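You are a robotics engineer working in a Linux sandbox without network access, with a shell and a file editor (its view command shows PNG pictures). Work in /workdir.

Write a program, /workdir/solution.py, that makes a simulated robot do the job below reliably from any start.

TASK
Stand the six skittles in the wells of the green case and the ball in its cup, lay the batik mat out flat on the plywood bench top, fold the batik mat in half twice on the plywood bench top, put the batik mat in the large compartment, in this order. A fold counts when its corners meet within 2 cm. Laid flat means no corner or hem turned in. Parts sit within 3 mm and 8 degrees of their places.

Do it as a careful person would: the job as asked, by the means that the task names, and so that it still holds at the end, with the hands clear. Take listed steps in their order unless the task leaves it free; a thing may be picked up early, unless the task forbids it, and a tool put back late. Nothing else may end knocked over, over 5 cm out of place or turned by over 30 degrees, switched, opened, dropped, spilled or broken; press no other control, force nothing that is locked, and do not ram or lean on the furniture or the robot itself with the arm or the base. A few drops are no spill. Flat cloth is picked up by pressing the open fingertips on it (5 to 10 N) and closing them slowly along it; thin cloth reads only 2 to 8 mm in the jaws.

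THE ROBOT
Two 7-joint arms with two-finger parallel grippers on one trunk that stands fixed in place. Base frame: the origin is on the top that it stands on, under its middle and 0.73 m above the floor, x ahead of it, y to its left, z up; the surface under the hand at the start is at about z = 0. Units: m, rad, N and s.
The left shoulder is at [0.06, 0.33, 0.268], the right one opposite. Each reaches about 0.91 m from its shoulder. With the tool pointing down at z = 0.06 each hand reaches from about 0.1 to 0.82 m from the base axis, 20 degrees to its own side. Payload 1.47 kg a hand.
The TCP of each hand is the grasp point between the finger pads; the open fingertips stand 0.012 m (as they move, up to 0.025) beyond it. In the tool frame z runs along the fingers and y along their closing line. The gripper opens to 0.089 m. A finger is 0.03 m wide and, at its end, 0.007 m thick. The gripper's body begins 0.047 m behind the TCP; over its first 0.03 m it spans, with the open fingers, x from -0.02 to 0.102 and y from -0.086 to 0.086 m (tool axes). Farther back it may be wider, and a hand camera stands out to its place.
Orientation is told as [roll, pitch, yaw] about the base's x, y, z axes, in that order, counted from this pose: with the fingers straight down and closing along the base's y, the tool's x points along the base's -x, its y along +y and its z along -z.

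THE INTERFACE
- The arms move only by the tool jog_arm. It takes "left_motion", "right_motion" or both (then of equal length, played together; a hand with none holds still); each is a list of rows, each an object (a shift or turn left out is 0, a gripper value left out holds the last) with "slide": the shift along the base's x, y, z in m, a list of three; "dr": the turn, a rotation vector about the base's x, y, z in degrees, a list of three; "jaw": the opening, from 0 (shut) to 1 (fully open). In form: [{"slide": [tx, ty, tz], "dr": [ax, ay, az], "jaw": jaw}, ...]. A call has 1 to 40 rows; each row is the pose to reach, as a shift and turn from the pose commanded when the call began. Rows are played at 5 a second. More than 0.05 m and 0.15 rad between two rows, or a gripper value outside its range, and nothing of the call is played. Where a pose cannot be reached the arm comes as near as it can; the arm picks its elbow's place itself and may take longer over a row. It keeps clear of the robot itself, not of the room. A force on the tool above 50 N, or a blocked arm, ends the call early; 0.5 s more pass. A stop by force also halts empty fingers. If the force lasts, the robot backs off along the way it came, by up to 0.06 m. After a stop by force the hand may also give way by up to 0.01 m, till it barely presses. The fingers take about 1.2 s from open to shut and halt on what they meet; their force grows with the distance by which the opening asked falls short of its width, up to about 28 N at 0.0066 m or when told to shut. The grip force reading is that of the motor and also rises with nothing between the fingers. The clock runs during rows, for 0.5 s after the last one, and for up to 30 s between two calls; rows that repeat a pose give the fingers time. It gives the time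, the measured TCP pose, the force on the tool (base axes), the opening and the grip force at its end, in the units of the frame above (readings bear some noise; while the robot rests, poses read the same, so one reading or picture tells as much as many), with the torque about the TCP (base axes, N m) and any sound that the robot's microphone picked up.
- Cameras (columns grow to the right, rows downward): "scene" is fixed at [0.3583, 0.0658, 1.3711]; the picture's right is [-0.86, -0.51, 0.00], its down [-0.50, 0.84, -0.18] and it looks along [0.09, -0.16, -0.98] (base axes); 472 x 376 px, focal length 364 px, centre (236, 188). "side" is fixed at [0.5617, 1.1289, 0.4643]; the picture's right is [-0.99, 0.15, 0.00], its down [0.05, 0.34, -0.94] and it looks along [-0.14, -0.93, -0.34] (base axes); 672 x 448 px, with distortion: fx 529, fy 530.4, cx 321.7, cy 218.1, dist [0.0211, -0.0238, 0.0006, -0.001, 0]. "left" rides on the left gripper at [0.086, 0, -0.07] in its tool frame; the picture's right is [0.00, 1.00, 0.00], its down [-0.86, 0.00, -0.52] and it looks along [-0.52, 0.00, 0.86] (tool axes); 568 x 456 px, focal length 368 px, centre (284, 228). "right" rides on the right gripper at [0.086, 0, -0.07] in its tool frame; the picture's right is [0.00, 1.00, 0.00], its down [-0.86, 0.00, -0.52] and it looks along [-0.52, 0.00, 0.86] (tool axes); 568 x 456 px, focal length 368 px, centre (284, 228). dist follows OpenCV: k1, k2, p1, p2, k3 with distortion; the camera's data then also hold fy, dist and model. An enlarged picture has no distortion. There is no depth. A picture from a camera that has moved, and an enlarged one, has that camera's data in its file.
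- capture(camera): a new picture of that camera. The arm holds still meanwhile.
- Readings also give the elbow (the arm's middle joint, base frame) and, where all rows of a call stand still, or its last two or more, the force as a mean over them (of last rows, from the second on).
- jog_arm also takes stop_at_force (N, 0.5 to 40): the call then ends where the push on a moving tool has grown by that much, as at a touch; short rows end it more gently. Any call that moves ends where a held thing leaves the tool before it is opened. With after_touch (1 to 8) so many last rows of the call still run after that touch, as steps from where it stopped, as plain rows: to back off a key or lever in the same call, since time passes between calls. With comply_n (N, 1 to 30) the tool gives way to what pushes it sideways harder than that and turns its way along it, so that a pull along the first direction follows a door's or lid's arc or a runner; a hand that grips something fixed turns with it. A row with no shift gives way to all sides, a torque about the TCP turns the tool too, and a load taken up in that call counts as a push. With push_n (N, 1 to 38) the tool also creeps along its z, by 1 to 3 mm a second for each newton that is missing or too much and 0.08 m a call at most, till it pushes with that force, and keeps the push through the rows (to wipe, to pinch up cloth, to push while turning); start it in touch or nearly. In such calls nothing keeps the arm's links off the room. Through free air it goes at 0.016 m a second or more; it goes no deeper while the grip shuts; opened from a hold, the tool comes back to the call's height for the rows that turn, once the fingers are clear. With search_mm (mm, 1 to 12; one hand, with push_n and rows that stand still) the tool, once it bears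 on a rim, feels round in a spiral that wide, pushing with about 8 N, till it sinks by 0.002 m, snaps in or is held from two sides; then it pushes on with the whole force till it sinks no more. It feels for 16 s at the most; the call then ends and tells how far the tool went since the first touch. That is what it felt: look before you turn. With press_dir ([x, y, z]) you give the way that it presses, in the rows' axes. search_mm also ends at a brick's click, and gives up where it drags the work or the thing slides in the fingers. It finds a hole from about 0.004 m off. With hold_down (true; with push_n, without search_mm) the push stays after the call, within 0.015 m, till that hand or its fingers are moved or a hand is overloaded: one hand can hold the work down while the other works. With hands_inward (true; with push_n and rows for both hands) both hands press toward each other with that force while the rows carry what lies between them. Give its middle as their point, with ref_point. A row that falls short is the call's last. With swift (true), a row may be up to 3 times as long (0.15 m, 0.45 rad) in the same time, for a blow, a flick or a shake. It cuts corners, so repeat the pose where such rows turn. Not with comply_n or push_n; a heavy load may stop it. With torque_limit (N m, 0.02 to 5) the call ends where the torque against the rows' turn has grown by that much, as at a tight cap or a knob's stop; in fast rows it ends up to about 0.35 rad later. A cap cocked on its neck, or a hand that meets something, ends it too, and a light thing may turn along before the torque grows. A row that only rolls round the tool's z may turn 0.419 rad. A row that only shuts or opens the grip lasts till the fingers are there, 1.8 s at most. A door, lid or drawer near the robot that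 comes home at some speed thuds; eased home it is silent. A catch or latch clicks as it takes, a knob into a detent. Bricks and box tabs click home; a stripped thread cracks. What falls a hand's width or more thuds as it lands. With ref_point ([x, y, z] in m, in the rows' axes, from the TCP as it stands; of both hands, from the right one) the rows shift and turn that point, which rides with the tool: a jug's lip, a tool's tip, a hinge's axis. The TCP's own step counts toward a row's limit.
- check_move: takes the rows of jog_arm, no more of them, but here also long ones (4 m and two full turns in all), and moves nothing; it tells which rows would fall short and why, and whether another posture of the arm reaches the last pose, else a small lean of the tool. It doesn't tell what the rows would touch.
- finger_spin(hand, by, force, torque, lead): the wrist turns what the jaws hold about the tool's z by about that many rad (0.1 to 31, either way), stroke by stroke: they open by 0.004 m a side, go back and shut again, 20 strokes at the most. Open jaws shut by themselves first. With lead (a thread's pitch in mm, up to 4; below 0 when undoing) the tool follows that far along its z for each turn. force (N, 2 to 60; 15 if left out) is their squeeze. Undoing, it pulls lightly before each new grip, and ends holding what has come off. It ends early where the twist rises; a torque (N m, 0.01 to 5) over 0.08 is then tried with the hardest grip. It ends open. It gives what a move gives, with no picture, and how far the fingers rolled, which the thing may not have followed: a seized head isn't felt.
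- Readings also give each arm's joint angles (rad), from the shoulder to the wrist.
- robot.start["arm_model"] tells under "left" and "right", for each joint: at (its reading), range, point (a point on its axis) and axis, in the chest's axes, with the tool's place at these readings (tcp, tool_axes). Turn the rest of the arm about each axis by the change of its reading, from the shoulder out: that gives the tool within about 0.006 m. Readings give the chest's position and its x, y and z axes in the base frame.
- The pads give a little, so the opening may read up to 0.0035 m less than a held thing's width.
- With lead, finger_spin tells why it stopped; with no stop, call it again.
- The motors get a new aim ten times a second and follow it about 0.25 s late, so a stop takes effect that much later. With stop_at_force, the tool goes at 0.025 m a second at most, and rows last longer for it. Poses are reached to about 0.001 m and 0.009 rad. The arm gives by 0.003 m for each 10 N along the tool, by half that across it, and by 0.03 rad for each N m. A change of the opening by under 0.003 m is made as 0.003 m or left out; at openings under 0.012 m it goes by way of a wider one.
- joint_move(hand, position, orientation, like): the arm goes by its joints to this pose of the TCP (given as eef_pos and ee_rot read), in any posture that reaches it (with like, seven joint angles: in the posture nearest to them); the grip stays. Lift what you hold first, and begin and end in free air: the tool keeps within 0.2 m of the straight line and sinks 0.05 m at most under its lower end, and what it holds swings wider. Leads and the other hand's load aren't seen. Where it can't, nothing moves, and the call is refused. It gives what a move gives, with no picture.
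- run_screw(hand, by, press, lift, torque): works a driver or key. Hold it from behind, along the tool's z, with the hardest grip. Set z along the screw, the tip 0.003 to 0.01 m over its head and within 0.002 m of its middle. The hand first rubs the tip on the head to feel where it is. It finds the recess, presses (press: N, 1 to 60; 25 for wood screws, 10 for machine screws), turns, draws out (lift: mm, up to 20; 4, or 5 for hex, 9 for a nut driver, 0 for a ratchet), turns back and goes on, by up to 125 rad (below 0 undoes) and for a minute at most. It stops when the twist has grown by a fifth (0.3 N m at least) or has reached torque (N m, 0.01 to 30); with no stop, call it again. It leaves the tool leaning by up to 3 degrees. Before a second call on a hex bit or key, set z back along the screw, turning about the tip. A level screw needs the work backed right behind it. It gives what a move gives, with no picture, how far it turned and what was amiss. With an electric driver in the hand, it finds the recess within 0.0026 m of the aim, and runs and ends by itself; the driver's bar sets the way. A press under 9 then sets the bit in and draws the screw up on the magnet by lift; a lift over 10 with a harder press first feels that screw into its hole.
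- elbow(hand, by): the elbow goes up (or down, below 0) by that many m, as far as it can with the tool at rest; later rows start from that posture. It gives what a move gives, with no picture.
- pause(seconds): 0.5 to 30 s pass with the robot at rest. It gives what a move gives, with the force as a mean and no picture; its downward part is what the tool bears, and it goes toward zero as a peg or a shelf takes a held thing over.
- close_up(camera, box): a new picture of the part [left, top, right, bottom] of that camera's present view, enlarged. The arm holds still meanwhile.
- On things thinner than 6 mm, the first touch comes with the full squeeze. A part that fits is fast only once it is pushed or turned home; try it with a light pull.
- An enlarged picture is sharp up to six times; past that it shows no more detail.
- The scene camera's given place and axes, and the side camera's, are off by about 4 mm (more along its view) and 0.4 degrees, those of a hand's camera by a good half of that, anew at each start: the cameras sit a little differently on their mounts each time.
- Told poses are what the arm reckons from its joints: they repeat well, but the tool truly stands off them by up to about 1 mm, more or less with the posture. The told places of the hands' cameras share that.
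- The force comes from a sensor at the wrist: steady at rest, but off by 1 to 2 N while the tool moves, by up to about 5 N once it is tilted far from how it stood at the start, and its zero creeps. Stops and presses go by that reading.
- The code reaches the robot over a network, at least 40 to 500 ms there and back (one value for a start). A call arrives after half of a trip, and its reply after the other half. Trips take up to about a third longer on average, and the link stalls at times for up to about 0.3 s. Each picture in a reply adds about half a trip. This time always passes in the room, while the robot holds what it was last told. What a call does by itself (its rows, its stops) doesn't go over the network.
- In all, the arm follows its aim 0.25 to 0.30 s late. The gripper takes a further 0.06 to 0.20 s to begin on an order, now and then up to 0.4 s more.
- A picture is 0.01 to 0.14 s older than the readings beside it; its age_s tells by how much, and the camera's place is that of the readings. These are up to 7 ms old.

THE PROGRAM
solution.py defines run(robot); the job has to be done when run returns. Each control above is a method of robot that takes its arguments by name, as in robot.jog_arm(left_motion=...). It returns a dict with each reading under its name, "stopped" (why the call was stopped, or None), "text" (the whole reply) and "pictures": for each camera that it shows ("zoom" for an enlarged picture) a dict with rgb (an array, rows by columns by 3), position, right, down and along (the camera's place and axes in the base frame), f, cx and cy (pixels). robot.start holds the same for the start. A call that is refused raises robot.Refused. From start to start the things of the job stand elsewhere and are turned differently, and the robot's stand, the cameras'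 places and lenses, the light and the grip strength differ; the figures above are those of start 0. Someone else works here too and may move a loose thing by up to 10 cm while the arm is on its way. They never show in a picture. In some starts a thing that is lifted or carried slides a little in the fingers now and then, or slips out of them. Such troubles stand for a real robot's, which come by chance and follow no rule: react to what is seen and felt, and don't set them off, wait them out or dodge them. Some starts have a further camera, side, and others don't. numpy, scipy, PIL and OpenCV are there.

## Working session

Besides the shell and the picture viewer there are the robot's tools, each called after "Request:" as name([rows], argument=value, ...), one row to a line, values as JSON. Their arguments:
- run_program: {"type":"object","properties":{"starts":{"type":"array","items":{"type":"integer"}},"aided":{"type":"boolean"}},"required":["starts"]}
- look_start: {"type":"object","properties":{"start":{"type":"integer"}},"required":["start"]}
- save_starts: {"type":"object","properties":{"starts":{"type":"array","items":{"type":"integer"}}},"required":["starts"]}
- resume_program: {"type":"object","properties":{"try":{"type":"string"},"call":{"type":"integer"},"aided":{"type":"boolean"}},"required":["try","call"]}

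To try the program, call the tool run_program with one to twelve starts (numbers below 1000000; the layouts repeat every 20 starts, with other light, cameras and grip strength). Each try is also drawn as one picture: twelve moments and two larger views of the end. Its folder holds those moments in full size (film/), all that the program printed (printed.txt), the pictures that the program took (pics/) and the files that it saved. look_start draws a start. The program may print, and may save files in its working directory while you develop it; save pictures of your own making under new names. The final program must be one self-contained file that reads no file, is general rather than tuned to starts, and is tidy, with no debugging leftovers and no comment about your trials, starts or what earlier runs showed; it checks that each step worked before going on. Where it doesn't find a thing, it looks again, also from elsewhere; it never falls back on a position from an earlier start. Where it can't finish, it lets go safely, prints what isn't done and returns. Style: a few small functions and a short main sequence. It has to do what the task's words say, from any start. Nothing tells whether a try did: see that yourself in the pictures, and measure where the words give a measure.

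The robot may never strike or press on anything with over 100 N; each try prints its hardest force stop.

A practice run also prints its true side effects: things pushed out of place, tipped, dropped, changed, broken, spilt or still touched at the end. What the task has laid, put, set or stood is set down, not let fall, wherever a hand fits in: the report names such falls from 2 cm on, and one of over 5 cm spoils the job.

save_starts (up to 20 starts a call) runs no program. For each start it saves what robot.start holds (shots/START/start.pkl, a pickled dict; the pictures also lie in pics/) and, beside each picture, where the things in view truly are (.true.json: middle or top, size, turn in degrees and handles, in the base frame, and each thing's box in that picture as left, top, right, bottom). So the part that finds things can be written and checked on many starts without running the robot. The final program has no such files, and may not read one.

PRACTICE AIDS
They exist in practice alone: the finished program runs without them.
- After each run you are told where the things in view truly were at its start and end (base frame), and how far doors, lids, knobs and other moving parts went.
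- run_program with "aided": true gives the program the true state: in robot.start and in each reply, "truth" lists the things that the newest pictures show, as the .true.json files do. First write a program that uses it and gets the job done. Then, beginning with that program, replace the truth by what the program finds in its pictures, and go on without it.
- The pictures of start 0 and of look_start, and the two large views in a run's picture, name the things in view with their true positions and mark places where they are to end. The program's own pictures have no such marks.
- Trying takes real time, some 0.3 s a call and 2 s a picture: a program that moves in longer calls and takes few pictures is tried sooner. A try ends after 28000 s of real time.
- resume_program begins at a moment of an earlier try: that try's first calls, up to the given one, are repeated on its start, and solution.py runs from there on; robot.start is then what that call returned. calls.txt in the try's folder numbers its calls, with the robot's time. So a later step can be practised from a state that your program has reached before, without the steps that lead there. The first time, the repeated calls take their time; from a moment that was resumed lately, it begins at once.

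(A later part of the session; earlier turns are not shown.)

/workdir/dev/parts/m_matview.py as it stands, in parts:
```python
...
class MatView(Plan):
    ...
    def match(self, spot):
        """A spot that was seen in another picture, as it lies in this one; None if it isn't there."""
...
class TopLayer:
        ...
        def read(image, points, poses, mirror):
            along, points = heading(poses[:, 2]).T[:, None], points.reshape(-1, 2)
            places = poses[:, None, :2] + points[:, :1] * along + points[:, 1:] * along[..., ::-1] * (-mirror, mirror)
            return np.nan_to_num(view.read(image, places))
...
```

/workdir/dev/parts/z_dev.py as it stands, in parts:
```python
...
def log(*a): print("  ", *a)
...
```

```bash
cd /workdir; for s in 100 101 102 103 104 105 106 107 108 109 110 111; do echo "== $s"; grep -E "^   (step|spread)" runs/069_start$s/log.txt | cut -c1-230; done
```

```text
== 100
   spread sides [191 420] area 0.617 flaws [61 54 20  5] 50 bare 389 true [[8, 239, 1], [-53, -105, 1], [46, -213, 1], [4, 185, 1]] gaps [ 53 147 295 349 400 453]
   step0 sides [191 394] area 0.617 flaws [36 54 15  5] 40 bare 392 true [[7, 226, 1], [-53, -117, 1], [46, -226, 1], [4, 173, 1]] gaps [ 53 147 295 349 400 453]
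   spread sides [287 407] area 0.990 flaws [ 4  1  0 15] 11 bare 0 true [[-146, 208, 1], [-146, -203, 1], [142, -209, 2], [139, 190, 8]] gaps [286 288 399 411 486 507]
   step0 sides [288 407] area 0.991 flaws [5 2 0 8] 6 bare 0 true [[-146, 208, 1], [-145, -202, 1], [142, -209, 2], [145, 196, 5]] gaps [287 291 406 411 493 507]
   step1 sides [144 413] area 0.502 flaws [ 2  5  6 10] 7 bare 369 true [[61, 210, 4], [62, -205, 2], [63, -210, 4], [66, 200, 7]] gaps [  5  12 405 410 415 420]
   step2 sides [147 208] area 0.259 flaws [ 1  4  4 10] 8 bare 427 true [[69, 89, 1], [69, 94, 7], [63, 110, 5], [74, 80, 8]] gaps [ 7 12 14 17 22 31]
   step3 sides [143 229] area 0.262 flaws [16 15 11 17] 15 bare 320 true [[68, 99, 6], [74, 45, 10], [50, 119, 14], [71, 89, 11]] gaps [11 28 36 45 55 78]
   spread sides [287 406] area 0.983 flaws [15  3  2 16] 12 bare 26 true [[144, -210, 1], [137, 190, 1], [-146, 207, 8], [-139, -195, 1]] gaps [283 283 400 402 474 507]
   step0 sides [288 408] area 0.991 flaws [8 1 2 9] 8 bare 0 true [[144, -208, 1], [144, 197, 1], [-146, 210, 7], [-141, -200, 6]] gaps [285 290 405 411 488 510]
   step1 sides [142 414] area 0.500 flaws [ 1  4  5 10] 8 bare 367 true [[64, -210, 9], [66, 200, 7], [59, 212, 1], [58, -201, 1]] gaps [ 13  16 401 410 413 422]
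== 101
   spread sides [252 406] area 0.836 flaws [ 4  3  2 44] 43 bare 130 true [[74, 204, 2], [155, -185, 1], [-122, -206, 1], [-122, 205, 6]] gaps [196 277 398 410 454 478]
   step0 sides [251 405] area 0.835 flaws [ 4  3  2 44] 44 bare 129 true [[74, 204, 2], [155, -185, 1], [-121, -206, 1], [-123, 205, 6]] gaps [196 277 398 410 454 478]
   spread sides [293 411] area 1.018 flaws [3 2 8 5] 5 bare 53 true [[145, 206, 4], [142, -202, 1], [-145, -206, 1], [-150, 204, 1]] gaps [288 294 407 410 500 503]
   step0 sides [293 413] area 1.022 flaws [2 2 4 5] 4 bare 0 true [[144, 206, 4], [146, -205, 1], [-146, -208, 1], [-148, 206, 1]] gaps [291 292 411 414 505 505]
   step1 sides [147 415] area 0.516 flaws [1 1 6 6] 5 bare 370 true [[71, 206, 5], [71, -206, 3], [69, -209, 3], [69, 208, 1]] gaps [  4   5 412 413 415 417]
   step2 sides [148 205] area 0.257 flaws [3 1 2 5] 4 bare 340 true [[69, 100, 2], [75, 99, 13], [76, 93, 11], [67, 101, 1]] gaps [ 2  6 13 13 14 15]
   step3 sides [151 201] area 0.256 flaws [7 0 7 8] 6 bare 444 true [[67, 95, 9], [72, 89, 17], [73, 87, 16], [67, 98, 5]] gaps [ 2  5 11 12 16 16]
== 102
   spread sides [289 410] area 0.982 flaws [45  4  3 16] 34 bare 49 true [[-143, 209, 1], [-100, -150, 3], [146, -209, 7], [140, 191, 8]] gaps [253 284 362 400 417 508]
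   step0 sides [289 410] area 0.983 flaws [45  4  2 16] 35 bare 49 true [[-143, 209, 1], [-100, -150, 3], [146, -209, 7], [140, 191, 8]] gaps [253 284 362 400 417 508]
   spread sides [289 411] area 0.998 flaws [ 1 18 13  1] 13 bare 25 true [[144, 211, 7], [141, -188, 4], [-145, -204, 3], [-139, 191, 7]] gaps [284 287 396 399 471 507]
   step0 sides [289 412] area 1.010 flaws [1 9 5 0] 7 bare 0 true [[144, 211, 5], [145, -199, 9], [-147, -208, 1], [-144, 200, 3]] gaps [289 293 408 410 493 510]
   step1 sides [144 417] area 0.508 flaws [1 2 7 5] 5 bare 374 true [[67, 210, 13], [68, -200, 12], [64, -208, 8], [63, 204, 6]] gaps [ 10  10 404 410 412 418]
   step2 sides [144 208] area 0.255 flaws [3 2 3 5] 4 bare 322 true [[71, 89, 3], [67, 104, 6], [62, 106, 8], [66, 82, 1]] gaps [ 5  8 17 20 23 26]
   step3 sides [145 212] area 0.261 flaws [7 1 5 5] 6 bare 323 true [[69, 87, 8], [70, 106, 9], [73, 101, 14], [67, 84, 6]] gaps [ 5  7 16 18 20 22]
   step3 sides [145 211] area 0.261 flaws [6 1 5 5] 6 bare 317 true [[69, 87, 8], [70, 105, 9], [73, 101, 14], [67, 84, 6]] gaps [ 5  7 16 18 20 22]
   step3 sides [146 212] area 0.261 flaws [7 1 5 5] 6 bare 324 true [[70, 87, 8], [70, 105, 9], [73, 101, 14], [67, 84, 6]] gaps [ 5  7 16 18 20 22]
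   spread sides [108 413] area 0.327 flaws [11 74 19  1] 54 bare 251 true [[39, -193, 4], [-74, 101, 14], [48, 213, 1], [-62, -165, 6]] gaps [105 166 267 315 393 405]
   step0 sides [109 412] area 0.327 flaws [12 74 19  1] 54 bare 92 true [[39, -193, 4], [-74, 101, 14], [48, 213, 1], [-62, -165, 6]] gaps [105 166 267 315 393 405]
== 103
   spread sides [289 407] area 0.991 flaws [ 6  1  2 16] 12 bare 0 true [[144, -208, 5], [142, 188, 7], [-144, 209, 4], [-145, -202, 1]] gaps [287 289 396 411 484 507]
   step0 sides [289 406] area 0.994 flaws [5 1 1 9] 7 bare 0 true [[146, -208, 1], [146, 193, 8], [-144, 209, 4], [-143, -204, 1]] gaps [289 290 401 413 491 508]
   step1 sides [144 413] area 0.504 flaws [3 3 8 9] 7 bare 364 true [[64, -211, 2], [68, 196, 9], [65, 211, 1], [63, -208, 1]] gaps [  4  18 404 407 419 422]
   step2 sides [145 208] area 0.256 flaws [4 0 4 9] 8 bare 377 true [[66, 107, 7], [74, 76, 8], [71, 90, 1], [60, 90, 8]] gaps [13 16 18 18 20 32]
   spread sides [117 419] area 0.459 flaws [16 22 10  1] 65 bare 179 true [[56, 216, 4], [-126, -129, 6], [66, -201, 2], [57, 195, 8]] gaps [ 21 205 372 389 396 416]
   step0 sides [117 419] area 0.459 flaws [16 22 11  1] 65 bare 175 true [[56, 216, 4], [-126, -129, 6], [67, -200, 2], [57, 196, 8]] gaps [ 21 205 372 389 396 416]
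   spread sides [288 402] area 0.965 flaws [18  8  6 15] 14 bare 27 true [[-135, 204, 1], [-127, -197, 9], [138, -198, 1], [140, 188, 8]] gaps [265 276 386 401 468 487]
   step0 sides [288 403] area 0.981 flaws [10  3  3  9] 9 bare 0 true [[-141, 207, 1], [-136, -201, 5], [148, -208, 6], [147, 192, 6]] gaps [284 288 399 407 484 505]
   step1 sides [144 413] area 0.500 flaws [ 4  3  9 12] 8 bare 369 true [[61, 210, 5], [60, -201, 1], [64, -211, 7], [70, 196, 7]] gaps [ 12  17 398 407 412 421]
   step2 sides [143 209] area 0.251 flaws [ 4 13  3  6] 13 bare 306 true [[65, 96, 2], [75, 78, 12], [68, 106, 2], [73, 83, 4]] gaps [ 9 10 15 23 24 30]
   spread sides [287 404] area 0.981 flaws [8 7 7 7] 7 bare 6 true [[146, -199, 1], [138, 202, 7], [-139, 198, 4], [-140, -197, 7]] gaps [278 286 396 400 486 489]
   step0 sides [287 406] area 0.985 flaws [17  6  8  7] 12 bare 31 true [[151, -197, 1], [141, 199, 7], [-139, 200, 3], [-130, -197, 1]] gaps [280 282 396 397 480 492]
== 104
   spread sides [204 397] area 0.450 flaws [156   7  10   2] 102 bare 188 true [[105, 197, 6], [62, -199, 12], [21, 17, 1], [-144, 192, 20]] gaps [199 219 242 250 398 442]
   step0 sides [193 397] area 0.449 flaws [151   8   5   1] 97 bare 191 true [[99, 198, 6], [63, -199, 12], [18, 16, 1], [-150, 189, 20]] gaps [199 219 242 250 398 442]
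   spread sides [288 408] area 0.986 flaws [ 2  9 23  1] 16 bare 14 true [[146, 207, 8], [140, -179, 1], [-144, -207, 1], [-142, 198, 8]] gaps [285 288 386 405 471 505]
   step0 sides [288 411] area 0.993 flaws [ 1 11 20  1] 14 bare 23 true [[146, 208, 4], [128, -178, 1], [-146, -209, 1], [-141, 198, 7]] gaps [276 288 386 407 462 509]
   spread sides [288 409] area 0.991 flaws [ 1  7 20  2] 14 bare 39 true [[143, 208, 5], [131, -181, 1], [-149, -208, 1], [-148, 196, 1]] gaps [281 292 389 404 469 508]
   step0 sides [290 411] area 1.005 flaws [ 1  5 21  1] 15 bare 18 true [[146, 208, 4], [129, -183, 1], [-147, -211, 1], [-148, 200, 3]] gaps [278 294 391 411 473 511]
   spread sides [288 409] area 0.992 flaws [ 1  8 21  1] 14 bare 79 true [[144, 209, 4], [128, -182, 1], [-149, -208, 1], [-149, 195, 2]] gaps [278 293 391 403 468 509]
   step0 sides [290 412] area 1.005 flaws [ 0  5 21  0] 15 bare 25 true [[145, 209, 3], [122, -179, 1], [-148, -210, 1], [-149, 201, 3]] gaps [272 294 388 411 466 511]
   step1 sides [144 414] area 0.505 flaws [7 2 7 3] 7 bare 361 true [[70, 209, 6], [54, -179, 3], [65, -211, 5], [68, 202, 1]] gaps [  9  34 382 389 413 420]
   step2 sides [146 203] area 0.251 flaws [3 6 3 4] 6 bare 335 true [[70, 98, 3], [58, 86, 8], [73, 102, 12], [68, 93, 1]] gaps [ 6 10 14 15 18 22]
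   step3 sides [149 203] area 0.254 flaws [ 6 10  7  6] 8 bare 207 true [[-68, -100, 8], [-52, -86, 20], [-77, -83, 12], [-65, -89, 5]] gaps [12 15 20 20 25 26]
   step3 sides [145 210] area 0.257 flaws [ 5 11  9  8] 10 bare 325 true [[-66, -107, 8], [-52, -87, 19], [-77, -56, 9], [-65, -97, 5]] gaps [10 22 27 41 42 51]
== 105
   spread sides [290 410] area 1.001 flaws [11  1  3 13] 9 bare 10 true [[149, -208, 4], [141, 195, 1], [-145, 213, 2], [-136, -191, 11]] gaps [285 287 403 404 475 514]
   step0 sides [290 409] area 1.002 flaws [7 0 4 7] 6 bare 3 true [[148, -209, 1], [147, 200, 1], [-145, 213, 3], [-141, -198, 8]] gaps [289 292 409 410 491 513]
   step1 sides [143 415] area 0.505 flaws [1 4 3 7] 6 bare 368 true [[67, -210, 3], [69, 203, 2], [65, 214, 1], [62, -203, 1]] gaps [  9  12 406 412 417 424]
   step2 sides [146 203] area 0.255 flaws [3 5 4 0] 11 bare 322 true [[75, 108, 6], [62, 95, 3], [59, 105, 1], [71, 86, 19]] gaps [11 17 18 20 26 29]
   step3 sides [147 202] area 0.255 flaws [2 2 4 4] 10 bare 307 true [[-76, -98, 11], [-68, -90, 7], [-63, -104, 5], [-69, -85, 24]] gaps [12 15 16 18 20 28]
== 106
   spread sides [292 405] area 0.997 flaws [8 1 8 5] 8 bare 30 true [[-139, -204, 2], [-145, 209, 1], [147, 200, 1], [140, -200, 6]] gaps [279 292 400 413 495 499]
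   step0 sides [290 408] area 0.998 flaws [ 7  1 11  6] 8 bare 30 true [[-140, -204, 2], [-145, 210, 1], [147, 200, 1], [140, -197, 1]] gaps [280 292 398 414 496 497]
   step1 sides [144 411] area 0.500 flaws [ 1  1 10  5] 10 bare 362 true [[63, -207, 1], [67, 211, 1], [70, 204, 2], [60, -200, 10]] gaps [  7  12 405 411 412 418]
   step2 sides [147 204] area 0.254 flaws [3 2 2 6] 4 bare 303 true [[74, 93, 14], [67, 103, 1], [69, 97, 2], [71, 98, 3]] gaps [ 2  6  7 12 13 18]
   step3 sides [122 205] area 0.206 flaws [25  0  7  1] 20 bare 339 true [[-70, -45, 35], [-65, -77, 1], [-59, -72, 3], [-54, -73, 5]] gaps [ 5  8 12 43 44 47]
   spread sides [204 394] area 0.432 flaws [  3 133   6  11] 101 bare 349 true [[110, -188, 1], [43, 199, 5], [-8, -7, 1], [-134, -201, 17]] gaps [212 217 232 246 393 438]
   step0 sides [190 395] area 0.432 flaws [  2 131   3   5] 95 bare 338 true [[117, -188, 1], [48, 199, 5], [-2, -7, 1], [-128, -202, 17]] gaps [212 217 232 246 393 438]
   spread sides [231 452] area 0.576 flaws [  2   8 151 106] 107 bare 237 true [[-116, -220, 30], [125, 59, 6], [-76, 256, 1], [32, -23, 1]] gaps [124 248 281 299 370 479]
   step0 sides [231 452] area 0.576 flaws [  2   9 151 106] 107 bare 240 true [[-117, -220, 30], [125, 59, 6], [-75, 256, 1], [32, -23, 1]] gaps [124 248 281 299 370 479]
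   spread sides [285 406] area 0.960 flaws [11  8  9 30] 23 bare 52 true [[143, -194, 1], [99, 194, 1], [-136, 201, 1], [-135, -190, 24]] gaps [235 280 390 392 450 484]
   step0 sides [285 406] area 0.960 flaws [11  8  9 30] 22 bare 55 true [[143, -194, 1], [98, 194, 1], [-137, 201, 1], [-135, -190, 24]] gaps [235 280 390 392 450 484]
== 107
   spread sides [288 407] area 0.987 flaws [11  6 10  1] 8 bare 9 true [[-140, 200, 1], [-138, -198, 1], [147, -194, 9], [147, 202, 11]] gaps [285 288 396 398 488 491]
   step0 sides [289 407] area 0.992 flaws [ 8  6 10  3] 8 bare 9 true [[-142, 200, 1], [-131, -199, 1], [149, -193, 9], [149, 204, 9]] gaps [280 291 397 399 489 490]
   step1 sides [142 411] area 0.495 flaws [1 4 9 8] 8 bare 368 true [[58, 206, 1], [53, -196, 8], [70, -197, 16], [63, 204, 10]] gaps [ 10  18 400 401 402 403]
   step2 sides [144 203] area 0.248 flaws [1 4 1 4] 4 bare 303 true [[65, 95, 1], [57, 94, 6], [72, 93, 4], [70, 96, 3]] gaps [ 4  5  8  9 13 15]
   step3 sides [147 206] area 0.257 flaws [4 1 4 4] 5 bare 324 true [[64, 103, 5], [59, 94, 12], [68, 100, 9], [68, 103, 7]] gaps [ 4  5  6 11 13 14]
== 108
   spread sides [137 407] area 0.409 flaws [60 72  2  2] 55 bare 315 true [[46, -196, 34], [78, 186, 27], [95, 190, 33], [-125, -106, 4]] gaps [ 18 195 356 370 384 390]
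   step0 sides [138 407] area 0.411 flaws [61 73  1  2] 56 bare 311 true [[45, -197, 34], [78, 186, 27], [95, 190, 33], [-125, -106, 4]] gaps [ 18 195 356 370 384 390]
   spread sides [288 386] area 0.855 flaws [50 20 29  2] 41 bare 60 true [[-86, -216, 6], [-123, 175, 29], [149, 194, 1], [124, -173, 1]] gaps [215 274 367 393 428 472]
   step0 sides [288 382] area 0.856 flaws [49 20 27  2] 40 bare 57 true [[-86, -217, 6], [-123, 174, 29], [149, 192, 1], [124, -174, 1]] gaps [215 274 367 393 428 472]
   spread sides [291 410] area 0.998 flaws [ 2 29 14  1] 21 bare 40 true [[-147, -204, 1], [-109, 175, 17], [149, 207, 1], [141, -188, 15]] gaps [261 289 380 395 441 506]
   step0 sides [291 412] area 1.013 flaws [ 2 18  6  0] 13 bare 18 true [[-147, -205, 1], [-127, 193, 26], [152, 210, 1], [145, -198, 9]] gaps [280 293 399 408 476 511]
   step1 sides [143 415] area 0.503 flaws [1 2 7 5] 5 bare 352 true [[62, -207, 1], [53, 195, 1], [70, 212, 1], [68, -198, 11]] gaps [ 15  25 393 402 410 420]
   step2 sides [146 208] area 0.258 flaws [6 4 4 3] 5 bare 304 true [[76, 97, 14], [54, 79, 1], [72, 96, 1], [75, 107, 1]] gaps [12 14 17 25 31 35]
   step3 sides [147 209] area 0.262 flaws [8 2 8 4] 14 bare 309 true [[87, 55, 13], [68, 100, 5], [71, 102, 6], [72, 102, 12]] gaps [ 3  6  8 49 49 50]
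   spread sides [173 413] area 0.558 flaws [73 72  3  4] 79 bare 205 true [[-91, -117, 13], [81, 188, 1], [-163, 67, 9], [122, -196, 1]] gaps [198 227 272 350 386 388]
   step0 sides [173 413] area 0.559 flaws [73 71  3  4] 80 bare 207 true [[-91, -117, 13], [80, 188, 1], [-164, 67, 9], [122, -195, 1]] gaps [198 227 272 350 386 388]
   spread sides [ 97 385] area 0.384 flaws [ 9  8 20  4] 56 bare 274 true [[-48, 66, 1], [-72, -173, 1], [99, -133, 1], [-28, 192, 1]] gaps [128 175 241 247 349 368]
   step0 sides [103 394] area 0.383 flaws [ 4  8 23  5] 76 bare 275 true [[-44, 66, 1], [-44, -175, 1], [122, -118, 1], [-35, 193, 1]] gaps [128 175 241 247 349 368]
== 109
   spread sides [254 400] area 0.478 flaws [  9 215   1   5] 127 bare 214 true [[78, -50, 1], [-131, -189, 1], [159, -185, 8], [98, 205, 1]] gaps [158 251 256 291 395 456]
   step0 sides [254 400] area 0.478 flaws [  9 215   1   5] 127 bare 214 true [[78, -50, 1], [-131, -189, 1], [159, -185, 8], [98, 205, 1]] gaps [158 251 256 291 395 456]
   spread sides [291 403] area 0.963 flaws [12  5 41  7] 33 bare 45 true [[148, 197, 7], [87, -160, 2], [-135, -204, 4], [-139, 207, 1]] gaps [227 287 362 411 431 491]
   step0 sides [291 404] area 0.963 flaws [12  5 41  7] 34 bare 44 true [[148, 197, 7], [87, -160, 2], [-135, -204, 4], [-139, 207, 1]] gaps [227 287 362 411 431 491]
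   spread sides [293 409] area 1.013 flaws [2 6 9 5] 6 bare 3 true [[147, 203, 7], [137, -195, 16], [-148, -204, 5], [-140, 207, 1]] gaps [285 287 398 412 489 502]
   step0 sides [292 410] area 1.012 flaws [2 2 5 4] 4 bare 3 true [[147, 204, 5], [141, -200, 13], [-147, -205, 4], [-144, 212, 1]] gaps [287 291 404 416 501 503]
   step1 sides [144 412] area 0.503 flaws [1 2 8 5] 6 bare 368 true [[71, 205, 7], [63, -199, 14], [64, -208, 1], [67, 210, 8]] gaps [  6  16 404 409 414 418]
   step2 sides [146 203] area 0.253 flaws [2 2 3 6] 4 bare 306 true [[71, 100, 5], [57, 89, 4], [75, 98, 15], [68, 104, 5]] gaps [ 5 11 14 18 18 23]
   step3 sides [147 206] area 0.257 flaws [2 1 4 7] 6 bare 366 true [[70, 101, 11], [57, 87, 8], [75, 95, 19], [67, 103, 11]] gaps [ 4 11 14 19 19 23]
== 110
   spread sides [288 409] area 0.885 flaws [ 9 33 52  1] 53 bare 270 true [[-132, -205, 2], [-121, 173, 32], [148, 203, 1], [43, -185, 1]] gaps [176 272 379 395 402 495]
   step0 sides [288 409] area 0.885 flaws [10 33 52  1] 53 bare 273 true [[-132, -205, 2], [-121, 172, 32], [148, 203, 1], [43, -185, 1]] gaps [176 272 379 395 402 495]
   spread sides [292 408] area 0.997 flaws [ 2 22 11  1] 16 bare 0 true [[-142, -205, 3], [-126, 191, 27], [146, 211, 1], [144, -186, 6]] gaps [273 287 397 397 464 506]
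   step0 sides [293 414] area 1.026 flaws [1 5 6 0] 4 bare 0 true [[-144, -206, 2], [-143, 204, 12], [149, 210, 1], [149, -199, 2]] gaps [292 293 410 410 498 509]
   step1 sides [144 417] area 0.509 flaws [0 2 8 7] 6 bare 373 true [[66, -207, 1], [64, 207, 1], [67, 211, 1], [71, -200, 1]] gaps [  5   9 407 411 414 418]
   step2 sides [146 207] area 0.256 flaws [4 7 3 3] 7 bare 314 true [[67, 98, 12], [64, 98, 1], [69, 101, 2], [73, 104, 8]] gaps [ 6  8  9 10 12 14]
   step3 sides [147 205] area 0.256 flaws [ 2 11  5  4] 7 bare 332 true [[72, 98, 20], [65, 103, 5], [67, 104, 6], [72, 102, 14]] gaps [ 3  7 10 11 16 17]
   step3 sides [147 205] area 0.256 flaws [ 2 11  5  5] 8 bare 332 true [[72, 98, 20], [65, 103, 5], [67, 104, 6], [72, 102, 14]] gaps [ 3  7 10 11 16 17]
   step3 sides [147 205] area 0.256 flaws [ 2 12  5  4] 8 bare 333 true [[72, 97, 20], [65, 102, 5], [67, 104, 6], [72, 102, 14]] gaps [ 3  7 10 11 16 17]
   spread sides [292 411] area 0.993 flaws [ 4 32  8  1] 28 bare 32 true [[152, 207, 12], [148, -192, 14], [-140, -204, 1], [-122, 185, 1]] gaps [275 288 389 399 463 505]
   step0 sides [292 411] area 0.994 flaws [ 4 32  8  1] 27 bare 34 true [[152, 207, 12], [148, -192, 14], [-140, -204, 1], [-122, 185, 1]] gaps [275 288 389 399 463 505]
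   spread sides [287 405] area 0.972 flaws [ 1 21 12  3] 17 bare 0 true [[158, 197, 16], [148, -181, 12], [-143, -201, 1], [-122, 193, 11]] gaps [279 292 379 395 461 499]
   step0 sides [288 408] area 0.988 flaws [ 1 12 13  3] 10 bare 0 true [[153, 206, 12], [151, -185, 5], [-143, -205, 1], [-129, 203, 10]] gaps [282 294 392 408 478 507]
== 111
   spread sides [266 402] area 0.753 flaws [ 4 75  1 23] 59 bare 65 true [[-136, -199, 2], [-69, 141, 26], [111, 199, 4], [149, -193, 1]] gaps [190 286 348 394 400 469]
   step0 sides [277 402] area 0.753 flaws [ 3 75  3 33] 59 bare 66 true [[-141, -199, 2], [-74, 141, 26], [106, 200, 4], [144, -193, 1]] gaps [190 286 348 394 400 469]
   spread sides [291 409] area 1.003 flaws [4 5 6 1] 6 bare 18 true [[-142, -208, 2], [-144, 203, 1], [148, 207, 1], [143, -200, 1]] gaps [285 292 407 411 494 507]
   step0 sides [290 412] area 1.011 flaws [4 5 3 1] 5 bare 0 true [[-143, -208, 2], [-144, 204, 1], [148, 209, 1], [145, -205, 1]] gaps [288 292 412 414 501 509]
   step1 sides [144 416] area 0.507 flaws [1 2 6 2] 4 bare 368 true [[63, -210, 1], [67, 204, 1], [72, 209, 1], [68, -207, 1]] gaps [  6   7 411 414 416 419]
   step2 sides [147 204] area 0.255 flaws [4 1 2 3] 4 bare 312 true [[71, 98, 12], [66, 98, 1], [71, 104, 3], [72, 102, 11]] gaps [ 4  8  8 10 12 12]
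   step3 sides [143 205] area 0.241 flaws [24  5  1  1] 19 bare 378 true [[-47, -79, 49], [-51, -90, 34], [-48, -93, 38], [-43, -88, 41]] gaps [ 6  8 11 12 18 19]
```

```bash
cd /workdir; for s in 100 101 102 103 104 105 106 107 108 109 110 111; do echo "== $s"; awk '/MARK/{print} /step2/{exit}' runs/069_start$s/log.txt | cut -c1-150; done
```

```text
== 100
   MARK r 24 [-1. 11.] [[9, -5, 3], [73, 7, 6], [-5, 4, 26], [18, -9, 7]]
   MARK a 0 [11.  8.] [[8, -3, 1], [4, -1, 7], [-13, 5, 5], [17, -6, 8]]
   MARK a 0 [11.  8.] [[8, -2, 1], [3, -2, 7], [-12, 5, 5], [17, -6, 8]]
   MARK a 0 [11.  8.] [[7, -2, 1], [3, -1, 7], [-12, 6, 5], [17, -6, 8]]
== 101
   MARK r 0 [ 7. -4.] [[-3, 5, 4], [-1, 0, 16], [4, -1, 17], [-4, 6, 1]]
   MARK a 0 [ 7. -2.] [[-3, 5, 2], [-2, -2, 13], [4, -2, 11], [-4, 6, 1]]
== 102
   MARK r 15 [-12. -10.] [[16, 8, 5], [1, 14, 4], [6, 26, 17], [22, 12, 3]]
   MARK a 0 [-13.   6.] [[17, -6, 3], [0, -2, 6], [-2, 2, 8], [23, -2, 1]]
   MARK a 0 [-11.   6.] [[16, -6, 3], [0, -2, 6], [-2, 3, 8], [22, -1, 1]]
   MARK a 0 [-10.   6.] [[16, -6, 3], [0, -2, 6], [-2, 2, 8], [22, -1, 1]]
== 103
   MARK r 20 [-23.   8.] [[2, 0, 7], [34, -7, 10], [19, -5, 1], [71, 13, 8]]
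   MARK a 5 [-5. 25.] [[-5, -17, 7], [26, -26, 8], [13, -22, 1], [15, -7, 9]]
   MARK a 12 [-5.  8.] [[-5, -1, 7], [26, -9, 8], [12, -5, 1], [12, 5, 8]]
== 104
   MARK r 0 [1. 6.] [[1, -2, 3], [19, 13, 13], [1, 0, 23], [7, 0, 1]]
   MARK a 0 [1. 5.] [[3, -1, 3], [15, 11, 8], [0, -4, 12], [8, 1, 1]]
== 105
   MARK r 0 [12. -5.] [[-15, -4, 8], [-3, 8, 3], [-13, 12, 1], [12, 3, 20]]
   MARK a 0 [11. -8.] [[-14, -2, 6], [-1, 10, 3], [-12, 14, 1], [8, 2, 19]]
   MARK a 0 [11. -7.] [[-14, -1, 6], [-2, 10, 3], [-12, 14, 1], [8, 2, 19]]
   MARK a 0 [11. -8.] [[-14, -2, 6], [-2, 10, 3], [-11, 14, 1], [8, 1, 19]]
== 106
   MARK r 0 [ 6. -1.] [[3, 0, 18], [-9, 6, 1], [-3, 4, 2], [-2, 5, 7]]
   MARK a 0 [ 6. -1.] [[3, -1, 14], [-7, 7, 1], [-1, 4, 2], [-2, 2, 3]]
== 107
   MARK r 13 [-3.  2.] [[3, 4, 1], [85, 11, 17], [14, 8, 24], [5, 0, 11]]
   MARK a 0 [-1.  4.] [[8, 4, 1], [9, 12, 6], [10, -3, 4], [7, -1, 3]]
== 108
   MARK r 3 [11.  2.] [[11, 2, 29], [13, 17, 1], [-4, 0, 1], [-11, 1, 5]]
   MARK a 0 [ 9. -4.] [[0, -2, 14], [19, 20, 1], [0, 2, 1], [-10, 0, 1]]
   MARK a 0 [ 9. -3.] [[0, -3, 14], [19, 19, 1], [0, 2, 1], [-10, -1, 1]]
   MARK a 0 [ 9. -3.] [[1, -3, 14], [19, 20, 1], [1, 1, 1], [-9, -1, 1]]
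== 109
   MARK r 0 [ 5. -2.] [[-3, 3, 7], [8, 22, 5], [13, 3, 34], [-7, 7, 7]]
   MARK a 0 [ 3. -3.] [[-2, 2, 5], [10, 16, 4], [0, -1, 15], [-6, 6, 5]]
== 110
   MARK r 1 [ 6. 10.] [[4, 0, 22], [1, -2, 1], [-3, -6, 1], [-5, -10, 6]]
   MARK a 1 [6. 8.] [[0, -2, 12], [2, 2, 1], [-1, -3, 2], [-5, -8, 8]]
   MARK a 1 [6. 8.] [[1, -2, 12], [2, 2, 1], [-2, -4, 2], [-4, -8, 8]]
   MARK a 1 [6. 8.] [[1, -2, 12], [2, 1, 1], [-2, -3, 2], [-5, -9, 8]]
== 111
   MARK r 0 [5. 5.] [[4, 1, 17], [-1, 4, 1], [-6, -1, 2], [-2, -1, 13]]
   MARK a 0 [4. 4.] [[1, -1, 12], [1, 4, 1], [-5, -1, 3], [-3, -2, 11]]
```

```bash
cd /workdir; awk '/step1/{p=1} p{print} /step2/{exit}' runs/069_start102/log.txt | cut -c1-170 | head -90
```

```text
   MAT step1 [[0.423, 0.158, 0.013], [0.597, -0.213, 0.012], [0.597, -0.222, 0.008], [0.422, 0.151, 0.006]] open 0.52 top 0.014 {}
   step1 sides [144 417] area 0.508 flaws [1 2 7 5] 5 bare 374 true [[67, 210, 13], [68, -200, 12], [64, -208, 8], [63, 204, 6]] gaps [ 10  10 404 410 412 418]
   call 335
   MAT  [[0.423, 0.158, 0.013], [0.597, -0.213, 0.012], [0.597, -0.222, 0.008], [0.422, 0.151, 0.006]] open 0.52 top 0.014 {}
   top 0 [1. 2.]
   top 0 [6. 2.]
#336 t708.9 joint R [ 0.551 -0.229  0.19 ] r[   0    0 -155] F[0.5, -0.3, 0.0] o39.9 c0.15 s0.6
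#337 t709.9 jog_a R [ 0.552 -0.23   0.17 ] r[   0    0 -155] F[0.4, -0.6, 0.1] o39.9 c0.15 s0.6
#338 pic {'camera': 'right'}
   take right [ 0.539 -0.25 ] -> [ 0.534 -0.25 ] 115 0.0 False
#339 t712.3 jog_a R [ 0.546 -0.229  0.058] r[   0    0 -155] F[0.1, -0.2, 0.0] o44.7 c0.16 s0.7
#340 t714.3 jog_a R [ 0.547 -0.231  0.029] r[  -2    0 -155] F[0.2, -0.2, 0.2] o44.7 c0.16 s0.7
#341 t716.3 jog_a R [ 0.548 -0.23   0.024] r[  -2    0 -155] F[-3.2, -0.8, 8.6] o45.6 c0.16 s0.7
#342 t724.7 jog_a R [ 0.541 -0.214  0.026] r[  -4    1 -155] F[0.9, -1.4, 7.1] o4.8 c0.17 s0.6
#343 t726.3 jog_a R [ 0.54  -0.213  0.044] r[   0    0 -155] F[0.6, -0.2, 0.0] o2.7 c0.16 s0.7
#344 t728.7 jog_a R [ 0.54  -0.213  0.044] r[   0    0 -155] F[0.6, -0.2, 0.0] o45.3 c0.16 s0.7
#345 t730.5 jog_a R [ 0.539 -0.213  0.17 ] r[   0    0 -155] F[0.9, -0.3, 0.1] o45.3 c0.14 s0.6
#346 pic {'camera': 'right'}
   take right [ 0.534 -0.25 ] -> [ 0.535 -0.249] 115 0.0 False
#347 t732.8 jog_a R [ 0.547 -0.228  0.057] r[   0   -1 -155] F[0.4, -0.3, 0.1] o48.0 c0.16 s0.7
#348 t734.8 jog_a R [ 0.547 -0.227  0.03 ] r[  -2    0 -155] F[0.8, -0.3, -0.1] o48.0 c0.16 s0.7
#349 t736.8 jog_a R [ 0.548 -0.226  0.024] r[  -2    0 -155] F[-2.7, -0.4, 8.5] o48.9 c0.16 s0.7
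#350 t744.5 jog_a R [ 0.541 -0.207  0.026] r[  -4    1 -155] F[0.5, 0.9, 6.7] o3.3 c0.17 s0.6
#351 t745.6 jog_a R [ 0.539 -0.209  0.043] r[   0    0 -156] F[0.7, 0.0, -0.1] o2.7 c0.16 s0.7
#352 t747.9 jog_a R [ 0.538 -0.208  0.043] r[   0    0 -155] F[0.7, -0.4, -0.3] o48.0 c0.16 s0.7
#353 t749.6 jog_a R [ 0.538 -0.209  0.17 ] r[   0    0 -155] F[0.5, 0.0, -0.2] o48.0 c0.14 s0.6
#354 pic {'camera': 'right'}
   take right [ 0.535 -0.249] -> [ 0.537 -0.249] 115 0.0 False
#355 t751.9 jog_a R [ 0.549 -0.225  0.058] r[   0    0 -155] F[0.8, -0.2, -0.4] o51.3 c0.16 s0.7
#356 t753.9 jog_a R [ 0.548 -0.226  0.03 ] r[  -2    0 -155] F[0.7, -0.3, -0.1] o51.3 c0.16 s0.7
#357 t755.8 jog_a R [ 0.549 -0.225  0.023] r[  -2    0 -155] F[-1.5, -0.6, 7.9] o51.6 c0.16 s0.7
#358 t759.5 jog_a R [ 0.542 -0.207  0.026] r[  -3    0 -155] F[0.9, -1.8, 7.1] o10.8 c0.17 s0.6
#359 t761.2 jog_a R [ 0.539 -0.206  0.044] r[   0    0 -155] F[0.7, 0.0, -0.3] o4.5 c0.16 s0.7
#360 t762.9 jog_a R [ 0.51  -0.144  0.11 ] r[   0    0 -155] F[0.9, -0.5, -0.4] o4.5 c0.12 s0.6
#361 pic {'camera': 'right'}
   behind 0.0
   MAT lifted [[0.428, 0.149, 0.013], [0.546, -0.128, 0.122], [0.538, -0.146, 0.099], [0.427, 0.142, 0.006]] open 0.4 top 0.124 {}
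#362 t766.0 jog_a R [0.446 0.001 0.161] r[   0    0 -155] F[0.8, -0.4, -0.4] o4.5 c0.07 s0.7
#363 pic {'camera': 'right'}
   take right [0.362 0.13 ] -> [0.362 0.119] -65 0.0 False
#364 t768.9 jog_a R [0.404 0.08  0.075] r[   0    0 -155] F[0.9, -0.5, -0.2] o4.5 c0.03 s0.7
#365 t771.4 jog_a R [0.404 0.08  0.074] r[   0    0 -155] F[0.8, -0.6, -0.1] o51.3 c0.03 s0.7
#366 t772.9 jog_a R [0.404 0.08  0.19 ] r[   0    0 -155] F[0.5, -0.3, -0.6] o51.3 c0.05 s0.7
#367 t775.6 joint R [ 0.5  -0.35  0.64] r[   0   63 -180] F[0.7, -0.5, -0.4] o51.3 c0.05 s0.6
#368 pic {'camera': 'scene'}
#369 pic {'camera': 'scene', 'box': [126, 157, 339, 327]}
    area 0.0289 whole True [([0.419, 0.158], -100, np.float32(0.47), True), ([0.301, 0.086], -17, np.float32(0.02), True), ([0.511, -0.024], 157, np.float32(0.01), True),
   MAT  [[0.429, 0.151, 0.005], [0.416, 0.161, 0.004], [0.408, 0.151, 0.017], [0.428, 0.144, 0.003]] open 0.25 top 0.034 {}
   top 15 [-12. -10.]
   MAT  [[0.429, 0.151, 0.005], [0.416, 0.161, 0.004], [0.408, 0.151, 0.017], [0.428, 0.144, 0.003]] open 0.25 top 0.034 {}
   MAT  [[0.429, 0.151, 0.005], [0.416, 0.161, 0.004], [0.408, 0.151, 0.017], [0.428, 0.144, 0.003]] open 0.25 top 0.034 {}
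   MARK r 15 [-12. -10.] [[16, 8, 5], [1, 14, 4], [6, 26, 17], [22, 12, 3]]
#370 t779.6 joint R [ 0.367 -0.     0.19 ] r[  -3    0 -155] F[0.8, -0.5, -0.3] o51.3 c0.07 s0.6
#371 t781.4 jog_a R [ 0.368 -0.     0.06 ] r[  -4    0 -155] F[1.0, -0.6, 0.0] o12.3 c0.05 s0.6
#372 t783.5 jog_a R [ 0.367 -0.     0.03 ] r[  -4    0 -155] F[0.5, -0.5, 0.4] o12.3 c0.04 s0.6
#373 t785.4 jog_a R [ 0.368 -0.     0.029] r[  -4    0 -155] F[-0.7, -1.2, 7.4] o12.0 c0.04 s0.6
#374 t790.7 jog_a R [0.351 0.035 0.016] r[  -1    0 -155] F[0.6, -2.4, 7.5] o89.1 c0.02 s0.7
#375 t792.1 jog_a R [0.35  0.035 0.057] r[  -1    0 -155] F[0.7, -0.4, 0.0] o88.8 c0.03 s0.7
#376 t793.9 jog_a R [0.351 0.035 0.191] r[  -1    0 -155] F[0.8, -0.5, 0.0] o88.8 c0.06 s0.6
#377 t795.6 joint R [0.454 0.04  0.19 ] r[  -3    0 -155] F[0.4, -0.3, -0.3] o88.8 c0.08 s0.7
#378 t797.3 jog_a R [0.454 0.039 0.06 ] r[  -3    0 -155] F[0.6, -0.4, 0.1] o11.7 c0.07 s0.7
#379 t799.4 jog_a R [0.453 0.04  0.031] r[  -4    0 -155] F[0.2, -0.2, 0.8] o11.7 c0.07 s0.7
#380 t801.3 jog_a R [0.454 0.04  0.029] r[  -4    0 -155] F[-1.0, -1.2, 7.3] o11.7 c0.07 s0.7
#381 t806.6 jog_a R [0.437 0.076 0.017] r[  -1    0 -155] F[0.1, -2.0, 6.1] o89.1 c0.06 s0.7
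#382 t808.0 jog_a R [0.436 0.076 0.056] r[  -1    0 -155] F[0.5, -0.3, -0.3] o88.8 c0.05 s0.7
#383 t809.8 jog_a R [0.436 0.076 0.191] r[  -1    0 -155] F[0.5, -0.2, -0.2] o88.8 c0.06 s0.7
#384 t811.5 joint R [0.354 0.026 0.19 ] r[  -4    0 -155] F[0.6, -0.3, -0.3] o88.8 c0.03 s0.8
#385 t813.0 elbow R [0.355 0.027 0.19 ] r[  -3    0 -155] F[0.7, -0.4, -0.3] o88.8 c0.10 s0.4
#386 t814.8 jog_a R [0.356 0.027 0.061] r[  -3    0 -155] F[0.8, -0.5, -0.1] o12.0 c0.07 s0.5
#387 t817.0 jog_a R [0.355 0.027 0.03 ] r[  -3    0 -155] F[0.5, -0.1, -0.1] o12.0 c0.06 s0.5
#388 t819.0 jog_a R [0.356 0.028 0.029] r[  -3    0 -155] F[0.3, -1.0, 4.7] o12.0 c0.06 s0.5
#389 t824.3 jog_a R [0.338 0.063 0.016] r[  -1    0 -155] F[0.5, -1.4, 5.3] o89.1 c0.03 s0.6
#390 t825.7 jog_a R [0.337 0.062 0.058] r[  -1    0 -155] F[0.4, -0.3, -0.2] o88.8 c0.04 s0.5
#391 t827.4 jog_a R [0.338 0.063 0.19 ] r[  -1    0 -155] F[0.4, -0.3, -0.4] o88.8 c0.09 s0.5
#392 t829.1 joint R [0.442 0.067 0.19 ] r[  -3    0 -155] F[0.4, -0.5, -0.4] o88.8 c0.07 s0.7
#393 t831.0 jog_a R [0.44  0.066 0.059] r[  -4    0 -155] F[0.3, -0.4, -0.3] o12.0 c0.06 s0.7
#394 t833.1 jog_a R [0.442 0.068 0.031] r[  -4    0 -155] F[0.2, -0.5, 0.8] o12.0 c0.06 s0.7
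#395 t835.0 jog_a R [0.442 0.068 0.029] r[  -4    0 -155] F[-1.2, -1.5, 7.0] o11.7 c0.06 s0.7
#396 t840.3 jog_a R [0.426 0.103 0.016] r[  -1    0 -155] F[-0.1, -2.0, 5.6] o89.1 c0.05 s0.8
#397 t841.7 jog_a R [0.425 0.103 0.057] r[  -1    0 -155] F[0.4, -0.3, -0.3] o88.8 c0.05 s0.7
#398 t843.5 jog_a R [0.425 0.104 0.19 ] r[  -1    0 -155] F[0.4, -0.2, -0.6] o88.8 c0.06 s0.7
#399 t846.5 joint R [ 0.5   -0.351  0.64 ] r[  0  63 180] F[0.2, -0.4, -0.5] o88.8 c0.05 s0.6
#400 pic {'camera': 'scene'}
#401 pic {'camera': 'scene', 'box': [126, 158, 340, 328]}
    area 0.0305 whole True [([0.422, 0.161], -106, np.float32(0.0), True), ([0.298, 0.107], -27, np.float32(0.0), True), ([0.513, -0.024], 158, np.float32(0.0), True), ([
   MAT  [[0.432, 0.15, 0.003], [0.421, 0.163, 0.006], [0.416, 0.163, 0.008], [0.431, 0.143, 0.001]] open 0.27 top 0.023 {}
   top 0 [-13.   6.]
   MAT  [[0.432, 0.15, 0.003], [0.421, 0.163, 0.006], [0.416, 0.163, 0.008], [0.431, 0.143, 0.001]] open 0.27 top 0.023 {}
   MAT  [[0.432, 0.15, 0.003], [0.421, 0.163, 0.006], [0.416, 0.163, 0.008], [0.431, 0.143, 0.001]] open 0.27 top 0.023 {}
   MARK a 0 [-13.   6.] [[17, -6, 3], [0, -2, 6], [-2, 2, 8], [23, -2, 1]]
```

```bash
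cd /workdir; cat > dev/t30.py <<'E'
import re,sys,numpy as np,ast
np.set_printoptions(linewidth=200,suppress=True)
run=sys.argv[1]
for s in sys.argv[2:]:
    L=open(f'runs/{run}_start{s}/log.txt').read().split('\n')
    on=False
    for i,l in enumerate(L):
        if l.startswith('   MAT step1'):
            c0=np.array(ast.literal_eval(re.search(r'\[\[.*\]\]',l)[0])); on=True; takes=[];ops=[];lif=None;rel=None
        if not on: continue
        if l.startswith('   take right'): takes.append([float(x) for x in re.findall(r'-?\d+\.\d*',l)[:4]])
        m=re.match(r'#\d+ t\S+ jog_a R \[(.*?)\].* o(\S+)',l)
        if m:
            p=np.array([float(x) for x in m[1].split()]); o=float(m[2])
            if 0.041<p[2]<0.048 and o<20: ops.append(o); grip=p
            if 0.07<p[2]<0.08 and o<20: rel=p; orel=o
        if l.startswith('   MAT lifted'): lif=np.array(ast.literal_eval(re.search(r'\[\[.*\]\]',l)[0]))
        if l.startswith('   MARK r'):
            raw=np.array(ast.literal_eval(re.search(r'\[\[.*\]\]',L[i-1])[0]))
        if l.startswith('   MAT step2'):
            c2=np.array(ast.literal_eval(re.search(r'\[\[.*\]\]',l)[0])); on=False
            if rel is None: continue
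            left=c0[:,1]>np.median(c0[:,1]); u=c0[left,:2].mean(0)-c0[~left,:2].mean(0); u/=np.linalg.norm(u); o=c0[left,:2].mean(0)
            f=lambda p:(1000*((np.array(p)[...,:2]-o)@u)).round().astype(int)
            print(s,'L',f(c0[left]),'R',f(c0[~left]),'takes',[int(f(t[2:])) for t in takes],'ops',ops,orel,'grip',f(grip),'liftL',f(lif[left]),'rel',f(rel),'raw L',f(raw[left]),'R',f(raw[~left]),'end L',f(c2[left]),'R',f(c2[~left]))
E
python3 dev/t30.py 069 100 101 102 103 104 105 106 107 108 109 110 111
```

```text
Traceback (most recent call last):
  File "/workdir/dev/t30.py", line 14, in <module>
    p=np.array([float(x) for x in m[1].split()]); o=float(m[2])
                                                    ~~~~~^^^^^^
ValueError: could not convert string to float: 'n'
```

```bash
cd /workdir; sed -i 's|\.\* o(\\S+)|.*\\] o([\\d.]+)|' dev/t30.py; python3 dev/t30.py 069 100 101 102 103 104 105 106 107 108 109 110 111
```

```text
100 L [ 5 -5] R [-410 -415] takes [-414, -8] ops [2.8] 2.8 grip -383 liftL [ -8 -18] rel -56 raw L [ -8 -18] R [-73   5] end L [17  8] R [21 37]
101 L [-1  1] R [-412 -416] takes [-413, -2] ops [5.6] 5.6 grip -382 liftL [-4 -3] rel -49 raw L [-4 -3] R [ -7 -12] end L [-4 -2] R [ -4 -10]
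102 L [ 3 -3] R [-407 -415] takes [-414, -413, -414, -6] ops [2.7, 2.7, 4.5] 4.5 grip -376 liftL [ -7 -13] rel -60 raw L [ -6 -12] R [9 3] end L [-27 -34] R [-11  -9]
103 L [-8  8] R [-415 -412] takes [-413, -4] ops [4.0] 4.0 grip -382 liftL [-16  -2] rel -52 raw L [-16  -2] R [ 15 -54] end L [-23  -9] R [ 8 -8]
103 L [ 7 -7] R [-404 -414] takes [-413, 1] ops [3.2] 3.2 grip -381 liftL [ 7 -8] rel -45 raw L [ 6 -7] R [-15  13] end L [60 47] R [43 70]
104 L [ 3 -3] R [-385 -417] takes [-415, 1] ops [5.9] 4.7 grip -383 liftL [ 0 -6] rel -45 raw L [ 0 -5] R [-17   1] end L [ 0 -5] R [-12   4]
105 L [-6  6] R [-418 -411] takes [-413, 0] ops [3.2] 3.2 grip -382 liftL [-10   1] rel -48 raw L [-9  1] R [  3 -24] end L [16 26] R [30  8]
106 L [ 3 -3] R [-415 -408] takes [-413, -4] ops [5.6] 5.6 grip -382 liftL [ 1 -5] rel -50 raw L [ 1 -5] R [-10  -5] end L [ 1 -5] R [-9 -4]
107 L [ 1 -1] R [-401 -402] takes [-414, -412, -6] ops [9.9, 3.7] 3.2 grip -378 liftL [-4 -6] rel -57 raw L [-4 -6] R [-87 -16] end L [29 30] R [28 27]
108 L [-9  9] R [-411 -401] takes [-406, -401, -401, -402, 14] ops [8.6, 10.4, 10.4, 4.3] 3.6 grip -361 liftL [-11   5] rel -43 raw L [-11   5] R [-10  13] end L [ 6 23] R [24 34]
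109 L [-2  2] R [-406 -416] takes [-413, 0] ops [6.3] 6.3 grip -381 liftL [-4  0] rel -47 raw L [-3  0] R [-14 -20] end L [-3  1] R [-14  -5]
110 L [-2  2] R [-416 -409] takes [-416, -415, -416, -414, -412, -1] ops [11.2, 12.0, 12.0, 10.4, 3.9] 3.9 grip -367 liftL [-7 -3] rel -61 raw L [-6 -2] R [-10   0] end L [3 6] R [ 4 10]
111 L [-3  3] R [-416 -413] takes [-416, -2] ops [7.3] 7.3 grip -385 liftL [-4  0] rel -49 raw L [-4  1] R [-8 -3] end L [-5  0] R [-5 -2]
```

```bash
cd /workdir; for s in 100 101 102 103 104 105 106 107 108 109 110 111; do echo "$s: $(grep -A1 -E '^   step' runs/069_start$s/log.txt | grep -E 'step|call' | awk '{printf "%s ", ($1=="call")?$2:$1}')"; done; sed -n '333,338p' runs/069_start102/calls.txt | cut -c1-150; cat dev/main_x25.py; grep -l RidgePinch dev/main_x*.py; ls dev/*.py | wc -l
```

```text
100: step0 188 step0 270 step1 289 step2 369 step3 393 step0 490 step1 509 
101: step0 198 step0 259 step1 278 step2 311 step3 351 
102: step0 232 step0 316 step1 335 step2 431 step3 473 step3 477 step3 481 step0 536 
103: step0 228 step1 247 step2 310 step0 348 step0 434 step1 453 step2 516 step0 636 
104: step0 214 step0 300 step0 362 step0 426 step1 445 step2 477 step3 537 step3 561 
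105: step0 259 step1 278 step2 338 step3 368 
106: step0 226 step1 245 step2 278 step3 312 step0 369 step0 436 step0 534 
107: step0 225 step1 244 step2 303 step3 333 
108: step0 199 step0 252 step0 333 step1 352 step2 459 step3 491 step0 559 step0 623 
109: step0 197 step0 269 step0 328 step1 347 step2 379 step3 399 
110: step0 211 step0 301 step1 320 step2 411 step3 445 step3 449 step3 453 step0 526 step0 628 
111: step0 195 step0 255 step1 274 step2 306 step3 336 
333 704.5 s joint_move
334 704.9 s capture
335 705.7 s close_up
336 708.9 s joint_move
337 709.9 s jog_arm
338 710.3 s capture
exec(open("/workdir/dev/xlib.py").read())
def work(robot):
    rig, kit, mat, view = ready(robot); log(view.lies_folded(LONG))
    mat.fold_across(view); rig.park(*HANDS); view = mat.look(); note(mat, view, 2, view.lies_folded(LONG / 2))
    mat.put_away(view); rig.park(*HANDS); view = mat.look(); note(mat, view, 3, mat.lies_inside(view) and view.lies_folded(LONG / 2, 1.15))
    return " ".join(NOTES) + "\n" + "".join(l for l in open("log.txt") if "MARK" in l or "behind" in l)
dev/main_x15.py
dev/main_x18.py
dev/main_x22.py
62
```

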